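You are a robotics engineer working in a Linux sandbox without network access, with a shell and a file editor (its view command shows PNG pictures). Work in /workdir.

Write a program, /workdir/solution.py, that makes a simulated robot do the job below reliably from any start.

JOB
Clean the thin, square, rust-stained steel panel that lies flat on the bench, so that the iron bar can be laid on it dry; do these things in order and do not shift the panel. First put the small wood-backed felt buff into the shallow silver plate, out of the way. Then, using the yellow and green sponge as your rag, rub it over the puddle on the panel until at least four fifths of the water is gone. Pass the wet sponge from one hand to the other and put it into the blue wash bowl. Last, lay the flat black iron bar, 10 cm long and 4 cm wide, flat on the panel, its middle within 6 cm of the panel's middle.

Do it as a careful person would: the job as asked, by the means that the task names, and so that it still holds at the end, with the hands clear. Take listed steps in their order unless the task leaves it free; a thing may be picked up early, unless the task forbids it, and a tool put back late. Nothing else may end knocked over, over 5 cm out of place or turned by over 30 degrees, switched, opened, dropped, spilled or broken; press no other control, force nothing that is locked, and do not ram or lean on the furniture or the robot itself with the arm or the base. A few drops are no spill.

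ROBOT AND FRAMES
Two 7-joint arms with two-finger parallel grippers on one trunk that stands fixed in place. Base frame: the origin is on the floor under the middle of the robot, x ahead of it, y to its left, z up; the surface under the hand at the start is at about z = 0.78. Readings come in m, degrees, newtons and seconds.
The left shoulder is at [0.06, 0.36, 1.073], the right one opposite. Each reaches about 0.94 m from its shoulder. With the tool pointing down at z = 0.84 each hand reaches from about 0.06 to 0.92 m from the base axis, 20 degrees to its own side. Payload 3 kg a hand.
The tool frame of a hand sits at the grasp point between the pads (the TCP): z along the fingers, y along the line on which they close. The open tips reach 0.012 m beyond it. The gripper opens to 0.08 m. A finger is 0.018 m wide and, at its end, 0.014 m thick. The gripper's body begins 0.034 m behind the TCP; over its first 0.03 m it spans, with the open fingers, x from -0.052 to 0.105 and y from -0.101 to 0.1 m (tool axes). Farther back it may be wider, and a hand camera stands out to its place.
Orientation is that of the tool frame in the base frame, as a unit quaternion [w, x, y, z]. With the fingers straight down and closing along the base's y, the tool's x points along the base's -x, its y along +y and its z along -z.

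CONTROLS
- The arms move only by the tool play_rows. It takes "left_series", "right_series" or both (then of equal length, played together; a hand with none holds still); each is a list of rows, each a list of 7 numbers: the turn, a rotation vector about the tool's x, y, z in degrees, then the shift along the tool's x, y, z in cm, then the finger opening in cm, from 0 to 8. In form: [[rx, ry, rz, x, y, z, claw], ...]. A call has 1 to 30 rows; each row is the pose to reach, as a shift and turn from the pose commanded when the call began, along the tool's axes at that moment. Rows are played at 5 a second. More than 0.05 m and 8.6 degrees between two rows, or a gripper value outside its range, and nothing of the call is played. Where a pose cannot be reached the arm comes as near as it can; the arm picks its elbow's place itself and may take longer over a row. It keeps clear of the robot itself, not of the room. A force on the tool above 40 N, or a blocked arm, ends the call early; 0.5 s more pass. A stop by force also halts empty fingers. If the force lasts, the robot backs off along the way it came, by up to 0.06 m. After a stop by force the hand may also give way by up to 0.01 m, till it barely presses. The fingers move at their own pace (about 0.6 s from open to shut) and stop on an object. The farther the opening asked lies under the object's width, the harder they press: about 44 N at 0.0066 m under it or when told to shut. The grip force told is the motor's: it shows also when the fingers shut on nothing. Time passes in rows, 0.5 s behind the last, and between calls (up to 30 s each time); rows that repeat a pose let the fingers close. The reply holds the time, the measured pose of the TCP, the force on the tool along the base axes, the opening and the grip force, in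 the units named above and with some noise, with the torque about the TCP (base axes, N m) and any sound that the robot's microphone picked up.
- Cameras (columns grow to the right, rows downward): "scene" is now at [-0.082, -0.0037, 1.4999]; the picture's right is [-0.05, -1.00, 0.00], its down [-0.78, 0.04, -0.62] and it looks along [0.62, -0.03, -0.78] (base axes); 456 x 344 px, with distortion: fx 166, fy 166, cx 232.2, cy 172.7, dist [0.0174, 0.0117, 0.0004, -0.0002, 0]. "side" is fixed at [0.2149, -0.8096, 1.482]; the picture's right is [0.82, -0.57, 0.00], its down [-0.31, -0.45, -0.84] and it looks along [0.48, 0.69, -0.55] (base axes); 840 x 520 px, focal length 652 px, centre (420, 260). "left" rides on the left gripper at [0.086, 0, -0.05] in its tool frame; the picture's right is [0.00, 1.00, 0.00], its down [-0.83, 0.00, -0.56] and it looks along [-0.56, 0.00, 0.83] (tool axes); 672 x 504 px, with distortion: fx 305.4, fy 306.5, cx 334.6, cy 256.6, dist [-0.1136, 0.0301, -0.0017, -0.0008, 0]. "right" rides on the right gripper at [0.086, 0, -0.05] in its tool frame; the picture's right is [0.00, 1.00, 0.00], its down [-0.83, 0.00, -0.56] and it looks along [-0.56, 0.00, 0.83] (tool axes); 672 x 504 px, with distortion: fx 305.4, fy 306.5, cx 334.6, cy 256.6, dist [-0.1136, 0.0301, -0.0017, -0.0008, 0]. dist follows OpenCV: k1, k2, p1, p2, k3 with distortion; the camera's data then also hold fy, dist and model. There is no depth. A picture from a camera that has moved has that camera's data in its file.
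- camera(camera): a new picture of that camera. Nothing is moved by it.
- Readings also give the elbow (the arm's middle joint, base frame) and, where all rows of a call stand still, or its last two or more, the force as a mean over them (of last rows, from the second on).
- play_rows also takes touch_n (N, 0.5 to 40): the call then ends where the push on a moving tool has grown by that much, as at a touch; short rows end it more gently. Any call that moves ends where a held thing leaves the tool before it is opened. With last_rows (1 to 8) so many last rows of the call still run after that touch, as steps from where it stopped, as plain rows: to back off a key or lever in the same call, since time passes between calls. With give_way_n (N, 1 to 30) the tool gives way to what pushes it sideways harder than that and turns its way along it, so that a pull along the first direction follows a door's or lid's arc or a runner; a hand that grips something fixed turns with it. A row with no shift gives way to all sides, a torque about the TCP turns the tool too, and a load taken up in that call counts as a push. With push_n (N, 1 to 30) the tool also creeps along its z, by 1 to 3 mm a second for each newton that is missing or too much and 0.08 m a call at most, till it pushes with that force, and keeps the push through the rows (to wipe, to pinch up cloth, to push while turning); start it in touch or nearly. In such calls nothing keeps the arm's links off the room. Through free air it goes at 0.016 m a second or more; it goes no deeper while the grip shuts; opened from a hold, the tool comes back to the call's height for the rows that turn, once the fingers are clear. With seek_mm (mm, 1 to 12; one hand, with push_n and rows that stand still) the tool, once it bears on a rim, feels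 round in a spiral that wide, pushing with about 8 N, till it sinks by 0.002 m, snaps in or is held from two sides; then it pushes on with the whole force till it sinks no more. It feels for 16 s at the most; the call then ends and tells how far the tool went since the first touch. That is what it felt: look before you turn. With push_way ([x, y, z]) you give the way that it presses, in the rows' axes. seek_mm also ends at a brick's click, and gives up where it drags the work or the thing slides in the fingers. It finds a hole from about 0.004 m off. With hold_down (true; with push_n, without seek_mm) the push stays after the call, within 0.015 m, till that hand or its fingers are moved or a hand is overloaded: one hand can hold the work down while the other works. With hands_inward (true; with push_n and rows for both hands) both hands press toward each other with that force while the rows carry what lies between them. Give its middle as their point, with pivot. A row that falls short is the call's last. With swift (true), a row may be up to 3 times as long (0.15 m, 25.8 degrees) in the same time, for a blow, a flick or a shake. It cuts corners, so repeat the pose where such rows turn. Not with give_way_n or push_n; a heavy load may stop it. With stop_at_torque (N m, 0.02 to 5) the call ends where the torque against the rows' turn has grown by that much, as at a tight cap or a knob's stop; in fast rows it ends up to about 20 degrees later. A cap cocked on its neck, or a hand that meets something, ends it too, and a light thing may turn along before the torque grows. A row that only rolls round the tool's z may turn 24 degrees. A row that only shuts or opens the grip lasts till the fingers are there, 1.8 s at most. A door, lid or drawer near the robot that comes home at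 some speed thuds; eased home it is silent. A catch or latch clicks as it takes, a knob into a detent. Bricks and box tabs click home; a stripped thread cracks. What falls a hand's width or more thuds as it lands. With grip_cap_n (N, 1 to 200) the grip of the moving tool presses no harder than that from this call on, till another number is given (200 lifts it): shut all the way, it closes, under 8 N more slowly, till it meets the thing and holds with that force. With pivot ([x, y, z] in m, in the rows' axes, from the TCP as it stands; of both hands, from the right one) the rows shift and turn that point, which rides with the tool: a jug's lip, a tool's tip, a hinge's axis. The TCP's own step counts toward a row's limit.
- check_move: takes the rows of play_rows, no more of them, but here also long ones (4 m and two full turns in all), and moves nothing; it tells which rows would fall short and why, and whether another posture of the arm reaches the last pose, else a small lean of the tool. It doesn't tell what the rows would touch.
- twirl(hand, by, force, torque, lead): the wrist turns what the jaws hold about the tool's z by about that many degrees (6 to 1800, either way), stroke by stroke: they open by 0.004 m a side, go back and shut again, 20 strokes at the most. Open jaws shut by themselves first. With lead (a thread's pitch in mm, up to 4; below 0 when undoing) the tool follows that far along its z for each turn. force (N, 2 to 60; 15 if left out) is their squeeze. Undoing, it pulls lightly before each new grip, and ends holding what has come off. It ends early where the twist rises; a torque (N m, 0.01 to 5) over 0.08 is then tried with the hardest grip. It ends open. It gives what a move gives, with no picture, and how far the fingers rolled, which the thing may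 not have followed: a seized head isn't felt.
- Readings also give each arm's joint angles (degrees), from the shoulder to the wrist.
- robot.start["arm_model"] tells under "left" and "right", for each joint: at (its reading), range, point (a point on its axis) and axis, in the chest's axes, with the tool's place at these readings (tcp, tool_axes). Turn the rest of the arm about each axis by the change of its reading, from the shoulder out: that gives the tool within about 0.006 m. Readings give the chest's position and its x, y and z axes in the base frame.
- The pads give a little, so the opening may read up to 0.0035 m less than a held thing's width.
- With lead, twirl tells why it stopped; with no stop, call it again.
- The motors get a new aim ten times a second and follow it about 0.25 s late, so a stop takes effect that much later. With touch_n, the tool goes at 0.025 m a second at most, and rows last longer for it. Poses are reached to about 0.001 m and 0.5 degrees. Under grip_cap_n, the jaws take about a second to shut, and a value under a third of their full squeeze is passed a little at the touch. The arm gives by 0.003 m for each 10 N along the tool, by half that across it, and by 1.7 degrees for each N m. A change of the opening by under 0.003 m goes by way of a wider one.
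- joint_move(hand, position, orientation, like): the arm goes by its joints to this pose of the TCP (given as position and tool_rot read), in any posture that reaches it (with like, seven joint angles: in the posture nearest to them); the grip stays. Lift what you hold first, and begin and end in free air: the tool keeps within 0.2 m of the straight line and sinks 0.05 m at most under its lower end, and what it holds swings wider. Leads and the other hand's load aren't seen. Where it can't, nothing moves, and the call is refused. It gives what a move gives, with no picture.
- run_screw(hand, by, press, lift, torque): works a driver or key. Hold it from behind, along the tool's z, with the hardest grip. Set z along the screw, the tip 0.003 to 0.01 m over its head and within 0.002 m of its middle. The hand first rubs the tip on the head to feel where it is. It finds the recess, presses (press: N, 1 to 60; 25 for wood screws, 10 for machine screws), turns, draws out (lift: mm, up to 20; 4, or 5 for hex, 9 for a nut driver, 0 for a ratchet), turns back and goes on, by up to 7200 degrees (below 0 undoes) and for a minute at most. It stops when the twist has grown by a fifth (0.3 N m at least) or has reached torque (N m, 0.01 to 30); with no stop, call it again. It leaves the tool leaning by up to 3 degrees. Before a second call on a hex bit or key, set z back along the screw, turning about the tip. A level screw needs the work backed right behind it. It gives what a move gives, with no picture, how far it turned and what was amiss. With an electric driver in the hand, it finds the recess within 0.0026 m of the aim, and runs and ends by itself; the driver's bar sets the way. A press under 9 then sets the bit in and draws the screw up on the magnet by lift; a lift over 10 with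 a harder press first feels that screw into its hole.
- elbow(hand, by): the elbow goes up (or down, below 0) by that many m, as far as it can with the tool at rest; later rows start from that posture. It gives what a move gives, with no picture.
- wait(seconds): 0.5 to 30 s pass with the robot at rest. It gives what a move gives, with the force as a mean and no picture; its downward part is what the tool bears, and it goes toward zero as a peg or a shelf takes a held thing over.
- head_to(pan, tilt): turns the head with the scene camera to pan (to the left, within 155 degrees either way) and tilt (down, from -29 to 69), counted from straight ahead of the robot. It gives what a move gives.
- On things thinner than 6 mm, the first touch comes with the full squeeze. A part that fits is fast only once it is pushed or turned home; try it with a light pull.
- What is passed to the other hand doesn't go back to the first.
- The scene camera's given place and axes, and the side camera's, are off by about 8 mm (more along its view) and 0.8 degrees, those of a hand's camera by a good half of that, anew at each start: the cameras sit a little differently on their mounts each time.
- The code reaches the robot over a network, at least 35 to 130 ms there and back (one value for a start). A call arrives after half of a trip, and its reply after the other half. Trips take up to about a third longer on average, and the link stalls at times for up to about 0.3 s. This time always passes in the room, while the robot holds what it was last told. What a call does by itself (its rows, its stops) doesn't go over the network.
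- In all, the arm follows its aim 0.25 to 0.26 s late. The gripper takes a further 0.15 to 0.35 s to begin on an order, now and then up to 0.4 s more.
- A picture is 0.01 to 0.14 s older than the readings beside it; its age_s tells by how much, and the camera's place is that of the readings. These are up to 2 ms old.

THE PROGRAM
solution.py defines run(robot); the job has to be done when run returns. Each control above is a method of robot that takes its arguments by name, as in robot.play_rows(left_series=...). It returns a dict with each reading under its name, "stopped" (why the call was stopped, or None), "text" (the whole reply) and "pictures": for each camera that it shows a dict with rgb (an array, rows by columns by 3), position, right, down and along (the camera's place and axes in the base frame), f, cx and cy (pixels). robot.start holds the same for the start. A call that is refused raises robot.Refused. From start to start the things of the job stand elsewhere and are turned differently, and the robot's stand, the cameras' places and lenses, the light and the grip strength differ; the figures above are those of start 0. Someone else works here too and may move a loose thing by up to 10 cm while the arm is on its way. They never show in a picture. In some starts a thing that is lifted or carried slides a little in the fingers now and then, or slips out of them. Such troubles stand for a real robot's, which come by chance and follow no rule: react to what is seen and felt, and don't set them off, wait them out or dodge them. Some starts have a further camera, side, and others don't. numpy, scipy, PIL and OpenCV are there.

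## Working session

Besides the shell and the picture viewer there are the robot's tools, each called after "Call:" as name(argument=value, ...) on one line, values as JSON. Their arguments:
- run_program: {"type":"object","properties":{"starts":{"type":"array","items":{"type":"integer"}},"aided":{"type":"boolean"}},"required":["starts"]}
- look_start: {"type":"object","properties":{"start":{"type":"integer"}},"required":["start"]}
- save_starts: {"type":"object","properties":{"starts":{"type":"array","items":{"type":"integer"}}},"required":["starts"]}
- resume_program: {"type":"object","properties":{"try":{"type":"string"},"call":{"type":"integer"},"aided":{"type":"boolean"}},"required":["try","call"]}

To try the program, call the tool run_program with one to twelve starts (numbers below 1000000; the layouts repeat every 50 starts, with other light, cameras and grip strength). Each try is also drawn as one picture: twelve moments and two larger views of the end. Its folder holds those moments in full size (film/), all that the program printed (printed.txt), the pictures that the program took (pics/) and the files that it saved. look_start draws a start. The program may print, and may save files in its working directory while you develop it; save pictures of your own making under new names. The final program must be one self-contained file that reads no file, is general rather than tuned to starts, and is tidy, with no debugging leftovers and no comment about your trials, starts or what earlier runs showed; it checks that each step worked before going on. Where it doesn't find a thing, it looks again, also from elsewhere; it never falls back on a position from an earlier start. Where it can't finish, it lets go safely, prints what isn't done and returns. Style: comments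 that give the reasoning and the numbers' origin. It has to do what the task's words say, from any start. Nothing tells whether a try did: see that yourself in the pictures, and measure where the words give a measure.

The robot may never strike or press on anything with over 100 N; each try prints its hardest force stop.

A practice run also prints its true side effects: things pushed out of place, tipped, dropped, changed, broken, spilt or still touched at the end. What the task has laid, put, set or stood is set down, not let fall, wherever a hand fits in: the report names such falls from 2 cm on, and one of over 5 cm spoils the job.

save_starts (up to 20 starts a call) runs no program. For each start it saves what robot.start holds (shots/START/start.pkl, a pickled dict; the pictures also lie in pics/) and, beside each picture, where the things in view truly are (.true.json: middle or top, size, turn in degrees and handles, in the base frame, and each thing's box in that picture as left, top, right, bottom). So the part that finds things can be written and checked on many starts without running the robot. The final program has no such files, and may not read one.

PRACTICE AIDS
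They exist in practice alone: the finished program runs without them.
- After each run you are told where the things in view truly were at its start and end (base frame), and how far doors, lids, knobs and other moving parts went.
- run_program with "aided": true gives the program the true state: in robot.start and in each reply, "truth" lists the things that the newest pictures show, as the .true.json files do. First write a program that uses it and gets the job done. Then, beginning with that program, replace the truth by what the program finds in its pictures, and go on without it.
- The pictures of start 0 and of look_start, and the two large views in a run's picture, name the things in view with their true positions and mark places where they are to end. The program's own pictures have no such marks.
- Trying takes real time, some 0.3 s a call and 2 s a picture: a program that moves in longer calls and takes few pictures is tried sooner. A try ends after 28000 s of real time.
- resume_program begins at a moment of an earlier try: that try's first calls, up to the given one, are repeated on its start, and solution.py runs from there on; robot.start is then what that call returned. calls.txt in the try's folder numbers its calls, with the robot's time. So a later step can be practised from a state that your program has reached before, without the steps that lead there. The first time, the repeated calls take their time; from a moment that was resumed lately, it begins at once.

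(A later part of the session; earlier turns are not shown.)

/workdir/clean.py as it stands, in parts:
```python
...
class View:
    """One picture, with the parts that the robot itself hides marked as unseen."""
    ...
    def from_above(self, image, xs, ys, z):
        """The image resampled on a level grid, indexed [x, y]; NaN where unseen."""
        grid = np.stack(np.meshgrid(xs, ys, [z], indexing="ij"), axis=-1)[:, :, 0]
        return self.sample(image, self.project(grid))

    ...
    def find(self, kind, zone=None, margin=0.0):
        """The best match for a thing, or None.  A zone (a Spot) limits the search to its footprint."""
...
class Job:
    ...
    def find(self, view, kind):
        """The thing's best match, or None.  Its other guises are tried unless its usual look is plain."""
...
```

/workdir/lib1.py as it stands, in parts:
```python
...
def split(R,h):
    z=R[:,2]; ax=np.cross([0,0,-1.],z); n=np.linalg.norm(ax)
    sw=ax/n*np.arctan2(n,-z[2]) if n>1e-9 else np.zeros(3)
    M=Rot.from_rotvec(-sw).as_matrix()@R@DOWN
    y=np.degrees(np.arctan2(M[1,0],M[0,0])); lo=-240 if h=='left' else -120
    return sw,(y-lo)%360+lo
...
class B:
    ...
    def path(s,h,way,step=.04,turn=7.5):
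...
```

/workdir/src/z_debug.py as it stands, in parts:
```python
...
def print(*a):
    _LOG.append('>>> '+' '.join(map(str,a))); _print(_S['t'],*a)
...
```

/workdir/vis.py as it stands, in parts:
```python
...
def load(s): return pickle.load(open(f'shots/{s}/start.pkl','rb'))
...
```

Call:
run_program(starts=[30,31,32,33,34,35,36,37,38,39], aided=false)

```text
start 30: the program ran to its end; ended at 242 s after 111 calls; force stops 0; side effects: none; picture: runs/014_start30/film.png
truly, at the start (base frame, m): felt buff middle [0.7, -0.02, 0.798], turned -90.0 degrees; silver offering plate middle [0.578, 0.453, 0.788], turned -178.0 degrees; sponge middle [0.463, 0.287, 0.796]; wash bowl middle [0.648, -0.315, 0.825], turned 84.0 degrees; flat iron bar middle [0.471, -0.244, 0.787], turned -7.0 degrees; steel heat plate middle [0.62, 0.05, 0.781], turned -90.0 degrees; silver crown middle [0.951, -0.345, 0.875], turned -87.0 degrees; tracing punch middle [0.966, -0.265, 0.851], turned -67.0 degrees; doming punch middle [0.85, -0.467, 0.785], turned -69.0 degrees
truly, at the end (base frame, m): felt buff middle [0.575, 0.453, 0.802], turned -16.0 degrees; silver offering plate middle [0.578, 0.453, 0.788], turned -178.0 degrees; sponge middle [0.649, -0.316, 0.811]; wash bowl middle [0.648, -0.315, 0.825], turned 84.0 degrees; flat iron bar middle [0.616, 0.045, 0.788], turned -15.0 degrees; steel heat plate middle [0.62, 0.05, 0.781], turned -90.0 degrees
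truly, parts that move: middle left upper drawer slides from 0 (shut) to 340 (open) mm: 0 at the start, 0 to 0 on the way, 0 at the end; middle left lower drawer slides from 0 (shut) to 340 (open) mm: 0 at the start, 0 to 0 on the way, 0 at the end; far left upper drawer slides from 0 (shut) to 340 (open) mm: 0 at the start, 0 to 0 on the way, 0 at the end; far left lower drawer slides from 0 (shut) to 340 (open) mm: 0 at the start, 0 to 0 on the way, 0 at the end; scale tare button slides from 0 (shut) to 2 (open) mm: -0 at the start, -0 to -0 on the way, -0 at the end; middle right upper drawer slides from 0 (shut) to 340 (open) mm: 0 at the start, 0 to 0 on the way, 0 at the end; middle right lower drawer slides from 0 (shut) to 340 (open) mm: 0 at the start, 0 to 0 on the way, 0 at the end
done: put the buff into the plate
water on the panel: 22.7 of 22.7 cm2
water on the panel: 0.0 of 22.7 cm2
done: wipe up the puddle
done: pass the sponge to the other hand
done: put the sponge into the bowl
done: lay the bar on the panel
done: see that buff and sponge are still in place

start 31: the program ran to its end; ended at 203 s after 97 calls; force stops 0; side effects: none; picture: runs/014_start31/film.png
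truly, at the start (base frame, m): felt buff middle [0.7, -0.02, 0.798], turned -90.0 degrees; silver offering plate middle [0.486, 0.291, 0.788], turned 110.0 degrees; sponge middle [0.436, 0.494, 0.796]; wash bowl middle [0.637, -0.385, 0.825], turned 30.0 degrees; flat iron bar middle [0.382, -0.123, 0.787], turned 77.0 degrees; steel heat plate middle [0.62, 0.05, 0.781], turned -90.0 degrees
truly, at the end (base frame, m): felt buff middle [0.486, 0.291, 0.802], turned -45.0 degrees; silver offering plate middle [0.486, 0.291, 0.788], turned 110.0 degrees; sponge middle [0.631, -0.392, 0.811]; wash bowl middle [0.637, -0.385, 0.825], turned 30.0 degrees; flat iron bar middle [0.617, 0.051, 0.788], turned 120.0 degrees; steel heat plate middle [0.62, 0.05, 0.781], turned -90.0 degrees
truly, parts that move: middle left upper drawer slides from 0 (shut) to 340 (open) mm: 0 at the start, 0 to 0 on the way, 0 at the end; middle left lower drawer slides from 0 (shut) to 340 (open) mm: 0 at the start, 0 to 0 on the way, 0 at the end; far left upper drawer slides from 0 (shut) to 340 (open) mm: 0 at the start, 0 to 0 on the way, 0 at the end; far left lower drawer slides from 0 (shut) to 340 (open) mm: 0 at the start, 0 to 0 on the way, 0 at the end; scale tare button slides from 0 (shut) to 2 (open) mm: -0 at the start, -0 to -0 on the way, -0 at the end
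done: put the buff into the plate
water on the panel: 23.0 of 23.0 cm2
water on the panel: 0.0 of 23.0 cm2
done: wipe up the puddle
done: pass the sponge to the other hand
done: put the sponge into the bowl
done: lay the bar on the panel
done: see that buff and sponge are still in place

start 32: the program ran to its end; ended at 203 s after 98 calls; force stops 0; side effects: none; picture: runs/014_start32/film.png
truly, at the start (base frame, m): felt buff middle [0.75, -0.07, 0.798], turned -90.0 degrees; silver offering plate middle [0.722, 0.395, 0.788], turned 72.0 degrees; sponge middle [0.442, 0.324, 0.796]; wash bowl middle [0.711, -0.304, 0.825], turned 111.0 degrees; flat iron bar middle [0.409, -0.04, 0.787], turned -176.0 degrees; steel heat plate middle [0.67, 0.0, 0.781], turned -90.0 degrees; scale tare button middle [0.694, 0.585, 0.799], slid to -0.0 (shut 0.0, open 0.002)
truly, at the end (base frame, m): felt buff middle [0.718, 0.396, 0.802], turned -30.0 degrees; silver offering plate middle [0.722, 0.395, 0.788], turned 72.0 degrees; sponge middle [0.712, -0.307, 0.811]; wash bowl middle [0.711, -0.304, 0.825], turned 111.0 degrees; flat iron bar middle [0.664, 0.001, 0.788], turned 150.0 degrees; steel heat plate middle [0.67, 0.0, 0.781], turned -90.0 degrees
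truly, parts that move: scale tare button slides from 0 (shut) to 2 (open) mm: -0 at the start, -0 to -0 on the way, -0 at the end; middle left upper drawer slides from 0 (shut) to 340 (open) mm: 0 at the start, 0 to 0 on the way, 0 at the end; middle left lower drawer slides from 0 (shut) to 340 (open) mm: 0 at the start, 0 to 0 on the way, 0 at the end; far left upper drawer slides from 0 (shut) to 340 (open) mm: 0 at the start, 0 to 0 on the way, 0 at the end; far left lower drawer slides from 0 (shut) to 340 (open) mm: 0 at the start, 0 to 0 on the way, 0 at the end
done: put the buff into the plate
water on the panel: 22.3 of 22.3 cm2
water on the panel: 0.0 of 22.3 cm2
done: wipe up the puddle
done: pass the sponge to the other hand
done: put the sponge into the bowl
done: lay the bar on the panel
done: see that buff and sponge are still in place

start 33: the program ran to its end; ended at 195 s after 97 calls; force stops 0; side effects: none; picture: runs/014_start33/film.png
truly, at the start (base frame, m): felt buff middle [0.65, -0.12, 0.798], turned -90.0 degrees; silver offering plate middle [0.713, 0.249, 0.788], turned -50.0 degrees; sponge middle [0.358, 0.347, 0.796]; wash bowl middle [0.468, -0.49, 0.825], turned -171.0 degrees; flat iron bar middle [0.334, -0.19, 0.787], turned 99.0 degrees; steel heat plate middle [0.57, -0.05, 0.781], turned -90.0 degrees; finished hollow crown middle [0.88, 0.36, 0.841], turned -90.0 degrees
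truly, at the end (base frame, m): felt buff middle [0.707, 0.248, 0.802], turned 0.0 degrees; silver offering plate middle [0.713, 0.249, 0.788], turned -50.0 degrees; sponge middle [0.468, -0.487, 0.811]; wash bowl middle [0.468, -0.49, 0.825], turned -171.0 degrees; flat iron bar middle [0.571, -0.046, 0.788], turned 105.0 degrees; steel heat plate middle [0.57, -0.05, 0.781], turned -90.0 degrees
truly, parts that move: middle left upper drawer slides from 0 (shut) to 340 (open) mm: 0 at the start, 0 to 0 on the way, 0 at the end; middle left lower drawer slides from 0 (shut) to 340 (open) mm: 0 at the start, 0 to 0 on the way, 0 at the end; far left upper drawer slides from 0 (shut) to 340 (open) mm: 0 at the start, 0 to 0 on the way, 0 at the end; far left lower drawer slides from 0 (shut) to 340 (open) mm: 0 at the start, 0 to 0 on the way, 0 at the end; scale tare button slides from 0 (shut) to 2 (open) mm: -0 at the start, -0 to -0 on the way, -0 at the end; middle right upper drawer slides from 0 (shut) to 340 (open) mm: 0 at the start, 0 to 0 on the way, 0 at the end
done: put the buff into the plate
water on the panel: 26.9 of 26.9 cm2
water on the panel: 0.0 of 26.9 cm2
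done: wipe up the puddle
done: pass the sponge to the other hand
done: put the sponge into the bowl
done: lay the bar on the panel
done: see that buff and sponge are still in place

start 34: the program ran to its end; ended at 211 s after 99 calls; force stops 0; side effects: none; picture: runs/014_start34/film.png
truly, at the start (base frame, m): felt buff middle [0.7, -0.07, 0.798], turned -90.0 degrees; silver offering plate middle [0.678, 0.347, 0.788], turned -173.0 degrees; sponge middle [0.522, 0.369, 0.796]; wash bowl middle [0.675, -0.298, 0.825], turned -94.0 degrees; flat iron bar middle [0.406, -0.404, 0.787], turned 51.0 degrees; steel heat plate middle [0.62, 0.0, 0.781], turned -90.0 degrees
truly, at the end (base frame, m): felt buff middle [0.673, 0.344, 0.802], turned -30.0 degrees; silver offering plate middle [0.678, 0.347, 0.788], turned -173.0 degrees; sponge middle [0.671, -0.304, 0.811]; wash bowl middle [0.675, -0.298, 0.825], turned -94.0 degrees; flat iron bar middle [0.617, -0.011, 0.788], turned 105.0 degrees; steel heat plate middle [0.62, 0.0, 0.781], turned -90.0 degrees
truly, parts that move: middle left upper drawer slides from 0 (shut) to 340 (open) mm: 0 at the start, 0 to 0 on the way, 0 at the end; middle left lower drawer slides from 0 (shut) to 340 (open) mm: 0 at the start, 0 to 0 on the way, 0 at the end; far left upper drawer slides from 0 (shut) to 340 (open) mm: 0 at the start, 0 to 0 on the way, 0 at the end; far left lower drawer slides from 0 (shut) to 340 (open) mm: 0 at the start, 0 to 0 on the way, 0 at the end; scale tare button slides from 0 (shut) to 2 (open) mm: -0 at the start, -0 to -0 on the way, -0 at the end; middle right upper drawer slides from 0 (shut) to 340 (open) mm: 0 at the start, 0 to 0 on the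 way, 0 at the end; middle right lower drawer slides from 0 (shut) to 340 (open) mm: 0 at the start, 0 to 0 on the way, 0 at the end
done: put the buff into the plate
water on the panel: 21.8 of 21.8 cm2
water on the panel: 0.0 of 21.8 cm2
done: wipe up the puddle
done: pass the sponge to the other hand
done: put the sponge into the bowl
done: lay the bar on the panel
done: see that buff and sponge are still in place

start 35: the program ran to its end; ended at 212 s after 104 calls; force stops 0; side effects: none; picture: runs/014_start35/film.png
truly, at the start (base frame, m): felt buff middle [0.67, -0.128, 0.798], turned -100.0 degrees; silver offering plate middle [0.737, 0.25, 0.788], turned -125.0 degrees; sponge middle [0.39, 0.277, 0.796]; wash bowl middle [0.628, -0.499, 0.825], turned -51.0 degrees; flat iron bar middle [0.382, -0.236, 0.787], turned -110.0 degrees; steel heat plate middle [0.603, -0.046, 0.781], turned -100.0 degrees
truly, at the end (base frame, m): felt buff middle [0.738, 0.249, 0.802], turned -30.0 degrees; silver offering plate middle [0.737, 0.25, 0.788], turned -125.0 degrees; sponge middle [0.634, -0.499, 0.811]; wash bowl middle [0.628, -0.499, 0.825], turned -51.0 degrees; flat iron bar middle [0.598, -0.052, 0.788], turned -75.0 degrees; steel heat plate middle [0.603, -0.046, 0.781], turned -100.0 degrees
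truly, parts that move: middle left upper drawer slides from 0 (shut) to 340 (open) mm: 0 at the start, 0 to 0 on the way, 0 at the end; middle left lower drawer slides from 0 (shut) to 340 (open) mm: 0 at the start, 0 to 0 on the way, 0 at the end; scale tare button slides from 0 (shut) to 2 (open) mm: -0 at the start, -0 to -0 on the way, -0 at the end; far left upper drawer slides from 0 (shut) to 340 (open) mm: 0 at the start, 0 to 0 on the way, 0 at the end; far left lower drawer slides from 0 (shut) to 340 (open) mm: 0 at the start, 0 to 0 on the way, 0 at the end
done: put the buff into the plate
water on the panel: 23.5 of 23.5 cm2
water on the panel: 0.0 of 23.5 cm2
done: wipe up the puddle
done: pass the sponge to the other hand
done: put the sponge into the bowl
done: lay the bar on the panel
done: see that buff and sponge are still in place

start 36: the program ran to its end; ended at 200 s after 100 calls; force stops 0; side effects: none; picture: runs/014_start36/film.png
truly, at the start (base frame, m): felt buff middle [0.7, -0.12, 0.798], turned -90.0 degrees; silver offering plate middle [0.656, 0.211, 0.788], turned -160.0 degrees; sponge middle [0.533, 0.393, 0.796]; wash bowl middle [0.688, -0.341, 0.825], turned -83.0 degrees; flat iron bar middle [0.494, -0.423, 0.787], turned -24.0 degrees; steel heat plate middle [0.62, -0.05, 0.781], turned -90.0 degrees
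truly, at the end (base frame, m): felt buff middle [0.655, 0.215, 0.802], turned -44.0 degrees; silver offering plate middle [0.656, 0.211, 0.788], turned -160.0 degrees; sponge middle [0.682, -0.345, 0.811]; wash bowl middle [0.688, -0.341, 0.825], turned -83.0 degrees; flat iron bar middle [0.622, -0.038, 0.788], turned -30.0 degrees; steel heat plate middle [0.62, -0.05, 0.781], turned -90.0 degrees
truly, parts that move: middle left upper drawer slides from 0 (shut) to 340 (open) mm: 0 at the start, 0 to 0 on the way, 0 at the end; middle left lower drawer slides from 0 (shut) to 340 (open) mm: 0 at the start, 0 to 0 on the way, 0 at the end; far left upper drawer slides from 0 (shut) to 340 (open) mm: 0 at the start, 0 to 0 on the way, 0 at the end; scale tare button slides from 0 (shut) to 2 (open) mm: -0 at the start, -0 to -0 on the way, -0 at the end; far left lower drawer slides from 0 (shut) to 340 (open) mm: 0 at the start, 0 to 0 on the way, 0 at the end; middle right upper drawer slides from 0 (shut) to 340 (open) mm: 0 at the start, 0 to 0 on the way, 0 at the end; middle right lower drawer slides from 0 (shut) to 340 (open) mm: 0 at the start, 0 to 0 on the way, 0 at the end
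done: put the buff into the plate
water on the panel: 27.8 of 27.8 cm2
water on the panel: 0.0 of 27.8 cm2
done: wipe up the puddle
done: pass the sponge to the other hand
done: put the sponge into the bowl
done: lay the bar on the panel
done: see that buff and sponge are still in place

start 37: the program ran to its end; ended at 202 s after 99 calls; force stops 0; side effects: none; picture: runs/014_start37/film.png
truly, at the start (base frame, m): felt buff middle [0.7, -0.12, 0.798], turned -90.0 degrees; silver offering plate middle [0.61, 0.374, 0.788], turned 119.0 degrees; sponge middle [0.461, 0.186, 0.796]; wash bowl middle [0.603, -0.448, 0.825], turned -40.0 degrees; flat iron bar middle [0.436, -0.103, 0.787], turned -148.0 degrees; steel heat plate middle [0.62, -0.05, 0.781], turned -90.0 degrees
truly, at the end (base frame, m): felt buff middle [0.613, 0.375, 0.802], turned -30.0 degrees; silver offering plate middle [0.61, 0.374, 0.788], turned 119.0 degrees; sponge middle [0.598, -0.447, 0.811]; wash bowl middle [0.603, -0.448, 0.825], turned -40.0 degrees; flat iron bar middle [0.621, -0.055, 0.788], turned 150.0 degrees; steel heat plate middle [0.62, -0.05, 0.781], turned -90.0 degrees
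truly, parts that move: middle left upper drawer slides from 0 (shut) to 340 (open) mm: 0 at the start, 0 to 0 on the way, 0 at the end; middle left lower drawer slides from 0 (shut) to 340 (open) mm: 0 at the start, 0 to 0 on the way, 0 at the end; scale tare button slides from 0 (shut) to 2 (open) mm: -0 at the start, -0 to -0 on the way, -0 at the end; far left upper drawer slides from 0 (shut) to 340 (open) mm: 0 at the start, 0 to 0 on the way, 0 at the end; far left lower drawer slides from 0 (shut) to 340 (open) mm: 0 at the start, 0 to 0 on the way, 0 at the end
done: put the buff into the plate
water on the panel: 25.1 of 25.1 cm2
water on the panel: 0.0 of 25.1 cm2
done: wipe up the puddle
done: pass the sponge to the other hand
done: put the sponge into the bowl
done: lay the bar on the panel
done: see that buff and sponge are still in place

start 38: the program ran to its end; ended at 204 s after 98 calls; force stops 0; side effects: none; picture: runs/014_start38/film.png
truly, at the start (base frame, m): felt buff middle [0.555, -0.067, 0.798], turned 176.0 degrees; silver offering plate middle [0.702, 0.356, 0.788], turned -84.0 degrees; sponge middle [0.415, 0.319, 0.796]; wash bowl middle [0.653, -0.431, 0.825], turned -130.0 degrees; flat iron bar middle [0.392, -0.396, 0.787], turned 51.0 degrees; steel heat plate middle [0.631, 0.008, 0.781], turned 176.0 degrees
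truly, at the end (base frame, m): felt buff middle [0.699, 0.351, 0.802], turned 180.0 degrees; silver offering plate middle [0.702, 0.356, 0.788], turned -84.0 degrees; sponge middle [0.649, -0.433, 0.811]; wash bowl middle [0.653, -0.431, 0.825], turned -130.0 degrees; flat iron bar middle [0.63, 0.01, 0.788], turned 105.0 degrees; steel heat plate middle [0.631, 0.008, 0.781], turned 176.0 degrees
truly, parts that move: middle left upper drawer slides from 0 (shut) to 340 (open) mm: 0 at the start, 0 to 0 on the way, 0 at the end; middle left lower drawer slides from 0 (shut) to 340 (open) mm: 0 at the start, 0 to 0 on the way, 0 at the end; scale tare button slides from 0 (shut) to 2 (open) mm: -0 at the start, -0 to -0 on the way, -0 at the end; far left upper drawer slides from 0 (shut) to 340 (open) mm: 0 at the start, 0 to 0 on the way, 0 at the end; far left lower drawer slides from 0 (shut) to 340 (open) mm: 0 at the start, 0 to 0 on the way, 0 at the end; middle right upper drawer slides from 0 (shut) to 340 (open) mm: 0 at the start, 0 to 0 on the way, 0 at the end; middle right lower drawer slides from 0 (shut) to 340 (open) mm: 0 at the start, 0 to 0 on the way, 0 at the end
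done: put the buff into the plate
water on the panel: 20.3 of 20.3 cm2
water on the panel: 0.0 of 20.3 cm2
done: wipe up the puddle
done: pass the sponge to the other hand
done: put the sponge into the bowl
done: lay the bar on the panel
done: see that buff and sponge are still in place

start 39: the program ran to its end; ended at 236 s after 112 calls; force stops 0; side effects: none; picture: runs/014_start39/film.png
truly, at the start (base frame, m): felt buff middle [0.65, -0.07, 0.798], turned -90.0 degrees; silver offering plate middle [0.584, 0.226, 0.788], turned -6.0 degrees; sponge middle [0.355, 0.292, 0.796]; wash bowl middle [0.623, -0.372, 0.825], turned 13.0 degrees; flat iron bar middle [0.424, -0.386, 0.787], turned -162.0 degrees; steel heat plate middle [0.57, 0.0, 0.781], turned -90.0 degrees
truly, at the end (base frame, m): felt buff middle [0.579, 0.225, 0.802], turned -46.0 degrees; silver offering plate middle [0.584, 0.226, 0.788], turned -6.0 degrees; sponge middle [0.619, -0.378, 0.812]; wash bowl middle [0.623, -0.372, 0.825], turned 13.0 degrees; flat iron bar middle [0.57, -0.015, 0.788], turned 150.0 degrees; steel heat plate middle [0.57, 0.0, 0.781], turned -90.0 degrees
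truly, parts that move: middle left upper drawer slides from 0 (shut) to 340 (open) mm: 0 at the start, 0 to 0 on the way, 0 at the end; middle left lower drawer slides from 0 (shut) to 340 (open) mm: 0 at the start, 0 to 0 on the way, 0 at the end; far left upper drawer slides from 0 (shut) to 340 (open) mm: 0 at the start, 0 to 0 on the way, 0 at the end; far left lower drawer slides from 0 (shut) to 340 (open) mm: 0 at the start, 0 to 0 on the way, 0 at the end; scale tare button slides from 0 (shut) to 2 (open) mm: -0 at the start, -0 to -0 on the way, -0 at the end; middle right upper drawer slides from 0 (shut) to 340 (open) mm: 0 at the start, 0 to 0 on the way, 0 at the end
done: put the buff into the plate
water on the panel: 25.7 of 25.7 cm2
water on the panel: 0.0 of 25.7 cm2
done: wipe up the puddle
done: pass the sponge to the other hand
done: put the sponge into the bowl
done: lay the bar on the panel
done: see that buff and sponge are still in place
```

View /workdir/runs/014_start30/film.png

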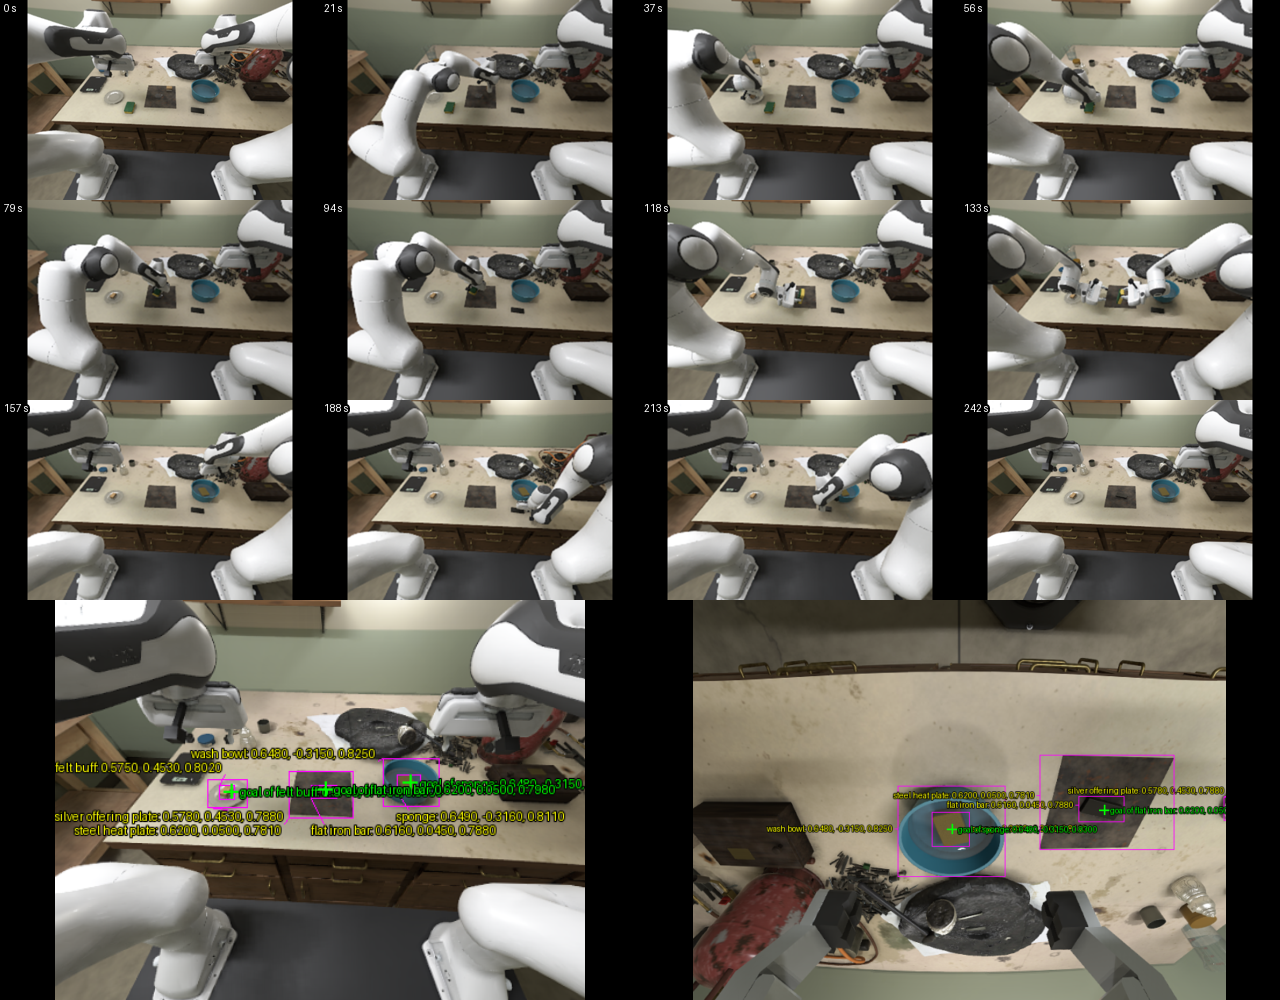

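View /workdir/runs/014_start39/film.png

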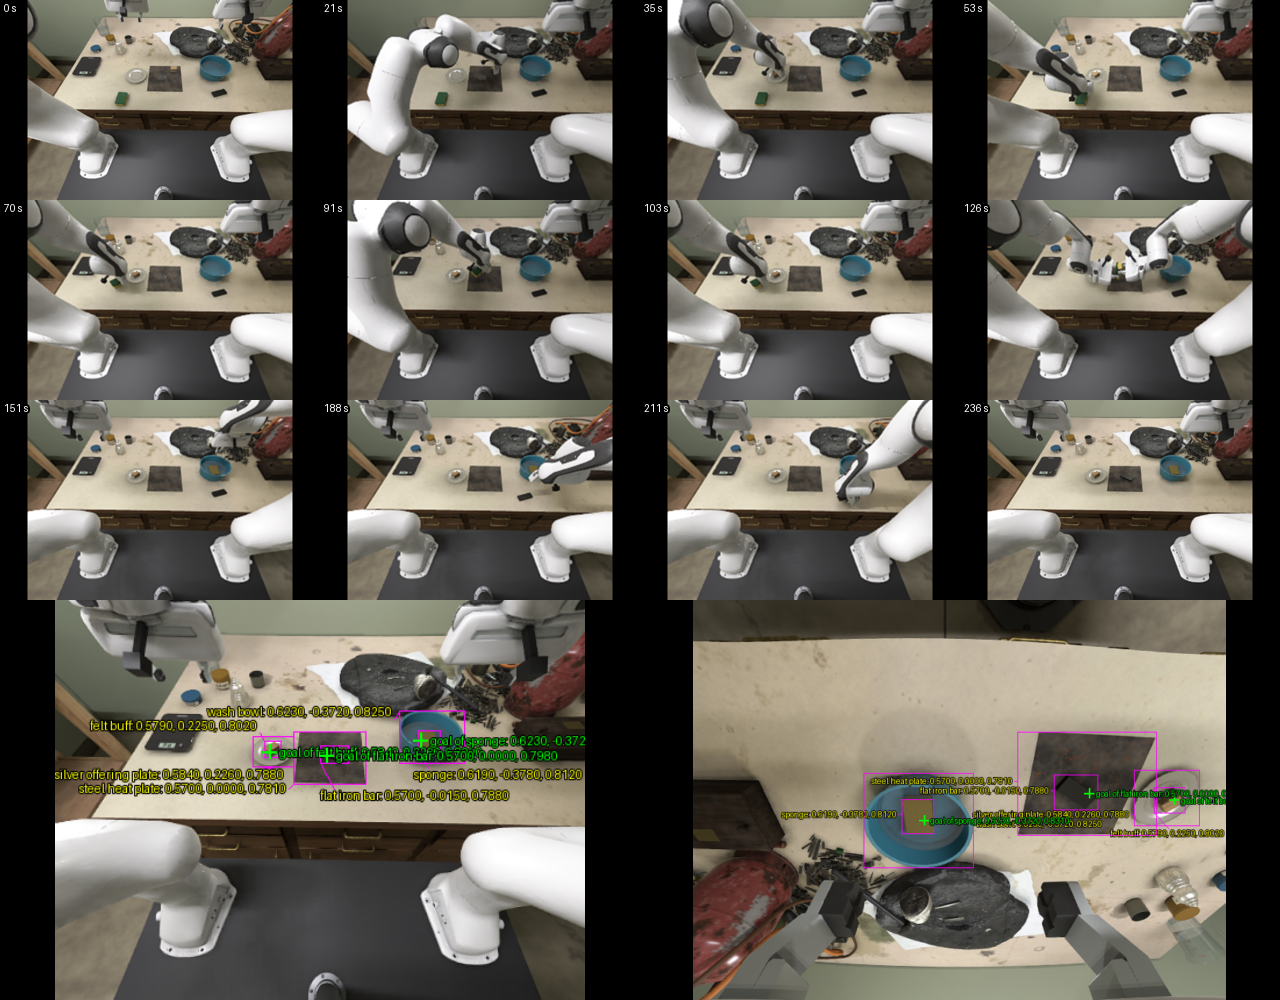

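```bash
cd /workdir && ls runs/014_start39 runs/014_start39/pics runs/014_start39/film; cut -c1-110 runs/014_start39/calls.txt | head -130
```

```text
runs/014_start39:
calls.txt
film
film.png
pics
printed.txt
solution.py

runs/014_start39/film:
00_0s.png
01_21s.png
02_35s.png
03_53s.png
04_70s.png
05_91s.png
06_103s.png
07_126s.png
08_151s.png
09_188s.png
10_211s.png
11_236s.png

runs/014_start39/pics:
000_left.json
000_left.png
000_right.json
000_right.png
000_scene.json
000_scene.png
000_side.json
000_side.png
003_left.json
003_left.png
004_right.json
004_right.png
009_left.json
009_left.png
011_left.json
011_left.png
021_left.json
021_left.png
028_left.json
028_left.png
031_left.json
031_left.png
032_right.json
032_right.png
036_left.json
036_left.png
038_left.json
038_left.png
050_right.json
050_right.png
070_right.json
070_right.png
079_left.json
079_left.png
080_right.json
080_right.png
091_right.json
091_right.png
098_right.json
098_right.png
100_left.json
100_left.png
101_right.json
101_right.png
105_right.json
105_right.png
115_left.json
115_left.png
116_right.json
116_right.png
120_right.json
120_right.png
122_right.json
122_right.png
139_left.json
139_left.png
140_right.json
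140_right.png
1 2.8 s play_rows
2 4.8 s play_rows
3 4.9 s camera
4 7.2 s camera
5 9.9 s check_move
6 14.9 s play_rows
7 15.0 s camera
8 17.0 s play_rows
9 17.1 s camera
10 18.7 s play_rows
11 21.3 s play_rows
12 23.2 s play_rows
13 24.8 s play_rows
14 24.9 s check_move
15 25.1 s check_move
16 29.0 s play_rows
17 29.1 s camera
18 30.5 s play_rows
19 33.6 s play_rows
20 35.0 s play_rows
21 36.9 s play_rows
22 38.1 s play_rows
23 38.2 s camera
24 42.1 s play_rows
25 42.2 s camera
26 45.1 s camera
27 47.7 s check_move
28 50.7 s play_rows
29 50.8 s camera
30 52.8 s play_rows
31 52.9 s camera
32 54.4 s play_rows
33 57.0 s play_rows
34 58.8 s play_rows
35 60.3 s play_rows
36 61.0 s check_move
37 61.1 s check_move
38 63.9 s play_rows
39 66.9 s play_rows
40 66.9 s camera
41 70.3 s play_rows
42 70.5 s check_move
43 70.7 s check_move
44 73.2 s play_rows
45 75.8 s play_rows
46 78.9 s play_rows
47 85.1 s play_rows
48 89.0 s play_rows
49 90.6 s play_rows
50 91.1 s check_move
51 91.4 s check_move
52 94.7 s play_rows
53 96.6 s play_rows
54 99.6 s play_rows
55 99.6 s camera
56 103.1 s play_rows
57 105.0 s play_rows
58 109.2 s play_rows
59 113.4 s play_rows
60 119.2 s play_rows
61 119.2 s camera
62 119.4 s camera
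63 121.8 s play_rows
64 123.8 s play_rows
65 125.6 s play_rows
66 127.2 s play_rows
67 129.0 s play_rows
68 134.8 s play_rows
69 134.9 s check_move
70 140.7 s play_rows
71 140.7 s camera
72 142.6 s play_rows
73 147.6 s play_rows
74 149.0 s play_rows
75 151.2 s play_rows
76 151.2 s camera
77 155.7 s play_rows
78 155.7 s camera
79 158.5 s camera
80 166.0 s check_move
81 169.4 s play_rows
82 169.4 s camera
83 172.0 s play_rows
84 178.2 s play_rows
85 179.6 s play_rows
86 185.7 s play_rows
87 188.2 s play_rows
88 189.8 s play_rows
89 192.8 s play_rows
90 192.8 s camera
91 195.6 s camera
92 198.8 s check_move
93 204.2 s play_rows
94 204.3 s camera
95 206.5 s play_rows
96 206.5 s camera
97 208.7 s play_rows
98 210.7 s play_rows
99 212.5 s play_rows
100 214.1 s play_rows
101 214.2 s check_move
102 214.3 s check_move
103 218.4 s play_rows
104 219.6 s play_rows
105 223.0 s play_rows
106 224.4 s play_rows
107 226.4 s play_rows
108 227.8 s play_rows
109 231.8 s play_rows
110 233.6 s joint_move
111 233.7 s camera
112 236.1 s camera
```

```bash
cd /workdir && cat > /tmp/wet.py <<'EOF'
import sys, glob, json, numpy as np, cv2
from PIL import Image, ImageDraw
sys.path.insert(0,'/workdir')
import clean as S
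prefix=sys.argv[1]; out=sys.argv[2]
cols=[]
for d in sorted(glob.glob(f'/workdir/runs/{prefix}_start*')):
    tiles=[]
    for j in sorted(glob.glob(d+'/pics/*_right.json')):
        m=json.load(open(j))
        if '000_' in j: continue
        z=m['position'][2]
        if not (1.07<z<1.11): continue
        m['rgb']=np.array(Image.open(j[:-5]+'.png').convert('RGB'))
        v=S.View(m); p=v.find(S.PANEL)
        if p is None or np.linalg.norm(p.middle-v.eye)>0.42: continue
        span=np.arange(0.14,-0.14,-0.0012)
        im=v.from_above(m['rgb'].astype(np.float32),p.middle[0]+span,p.middle[1]+span,p.top)
        im=np.nan_to_num(im); im=np.clip(im*1.9,0,255).astype(np.uint8)
        im=Image.fromarray(im); ImageDraw.Draw(im).text((4,4),d.split('_')[-1]+' '+j.split('/')[-1][:3],fill=(255,255,0))
        tiles.append(np.array(im))
    print(d,len(tiles))
    cols.append(np.vstack([tiles[0],tiles[-1]]))
rows=[np.hstack(cols[i:i+5]) for i in range(0,len(cols),5)]
Image.fromarray(np.vstack(rows)).save(out)
EOF
python3 /tmp/wet.py 014 /workdir/pics/wet014.png
```

```text
/workdir/runs/014_start30 3
/workdir/runs/014_start31 3
/workdir/runs/014_start32 2
/workdir/runs/014_start33 2
/workdir/runs/014_start34 3
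/workdir/runs/014_start35 2
/workdir/runs/014_start36 2
/workdir/runs/014_start37 2
/workdir/runs/014_start38 3
/workdir/runs/014_start39 2
```

View /workdir/pics/wet014.png

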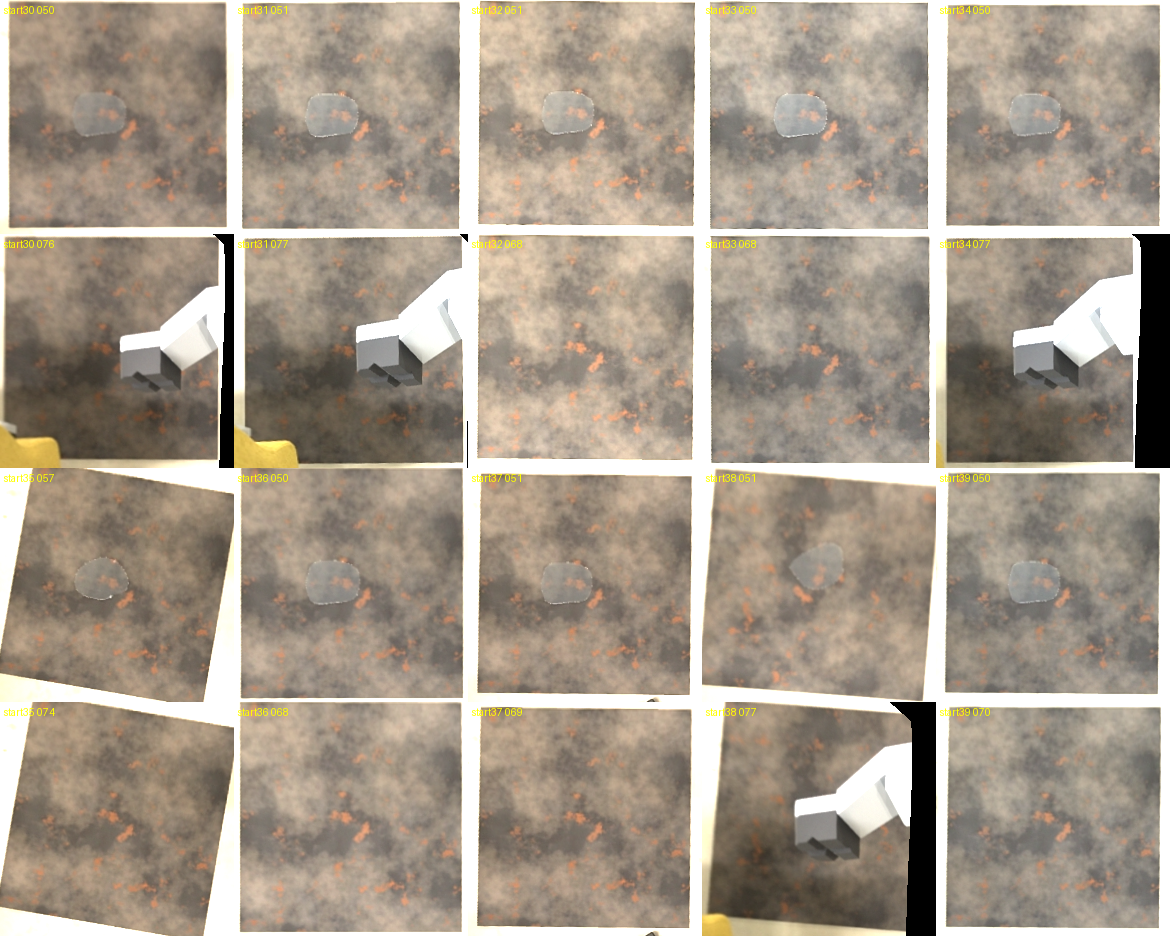

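```bash
cd /workdir && sed -i 's/if not (1.07<z<1.11): continue/if not (1.07<z<1.11) or abs(m["along"][1])>0.1: continue/' /tmp/wet.py && python3 /tmp/wet.py 014 /workdir/pics/wet014b.png
```

```text
/workdir/runs/014_start30 2
/workdir/runs/014_start31 2
/workdir/runs/014_start32 2
/workdir/runs/014_start33 2
/workdir/runs/014_start34 2
/workdir/runs/014_start35 2
/workdir/runs/014_start36 2
/workdir/runs/014_start37 2
/workdir/runs/014_start38 2
/workdir/runs/014_start39 2
```

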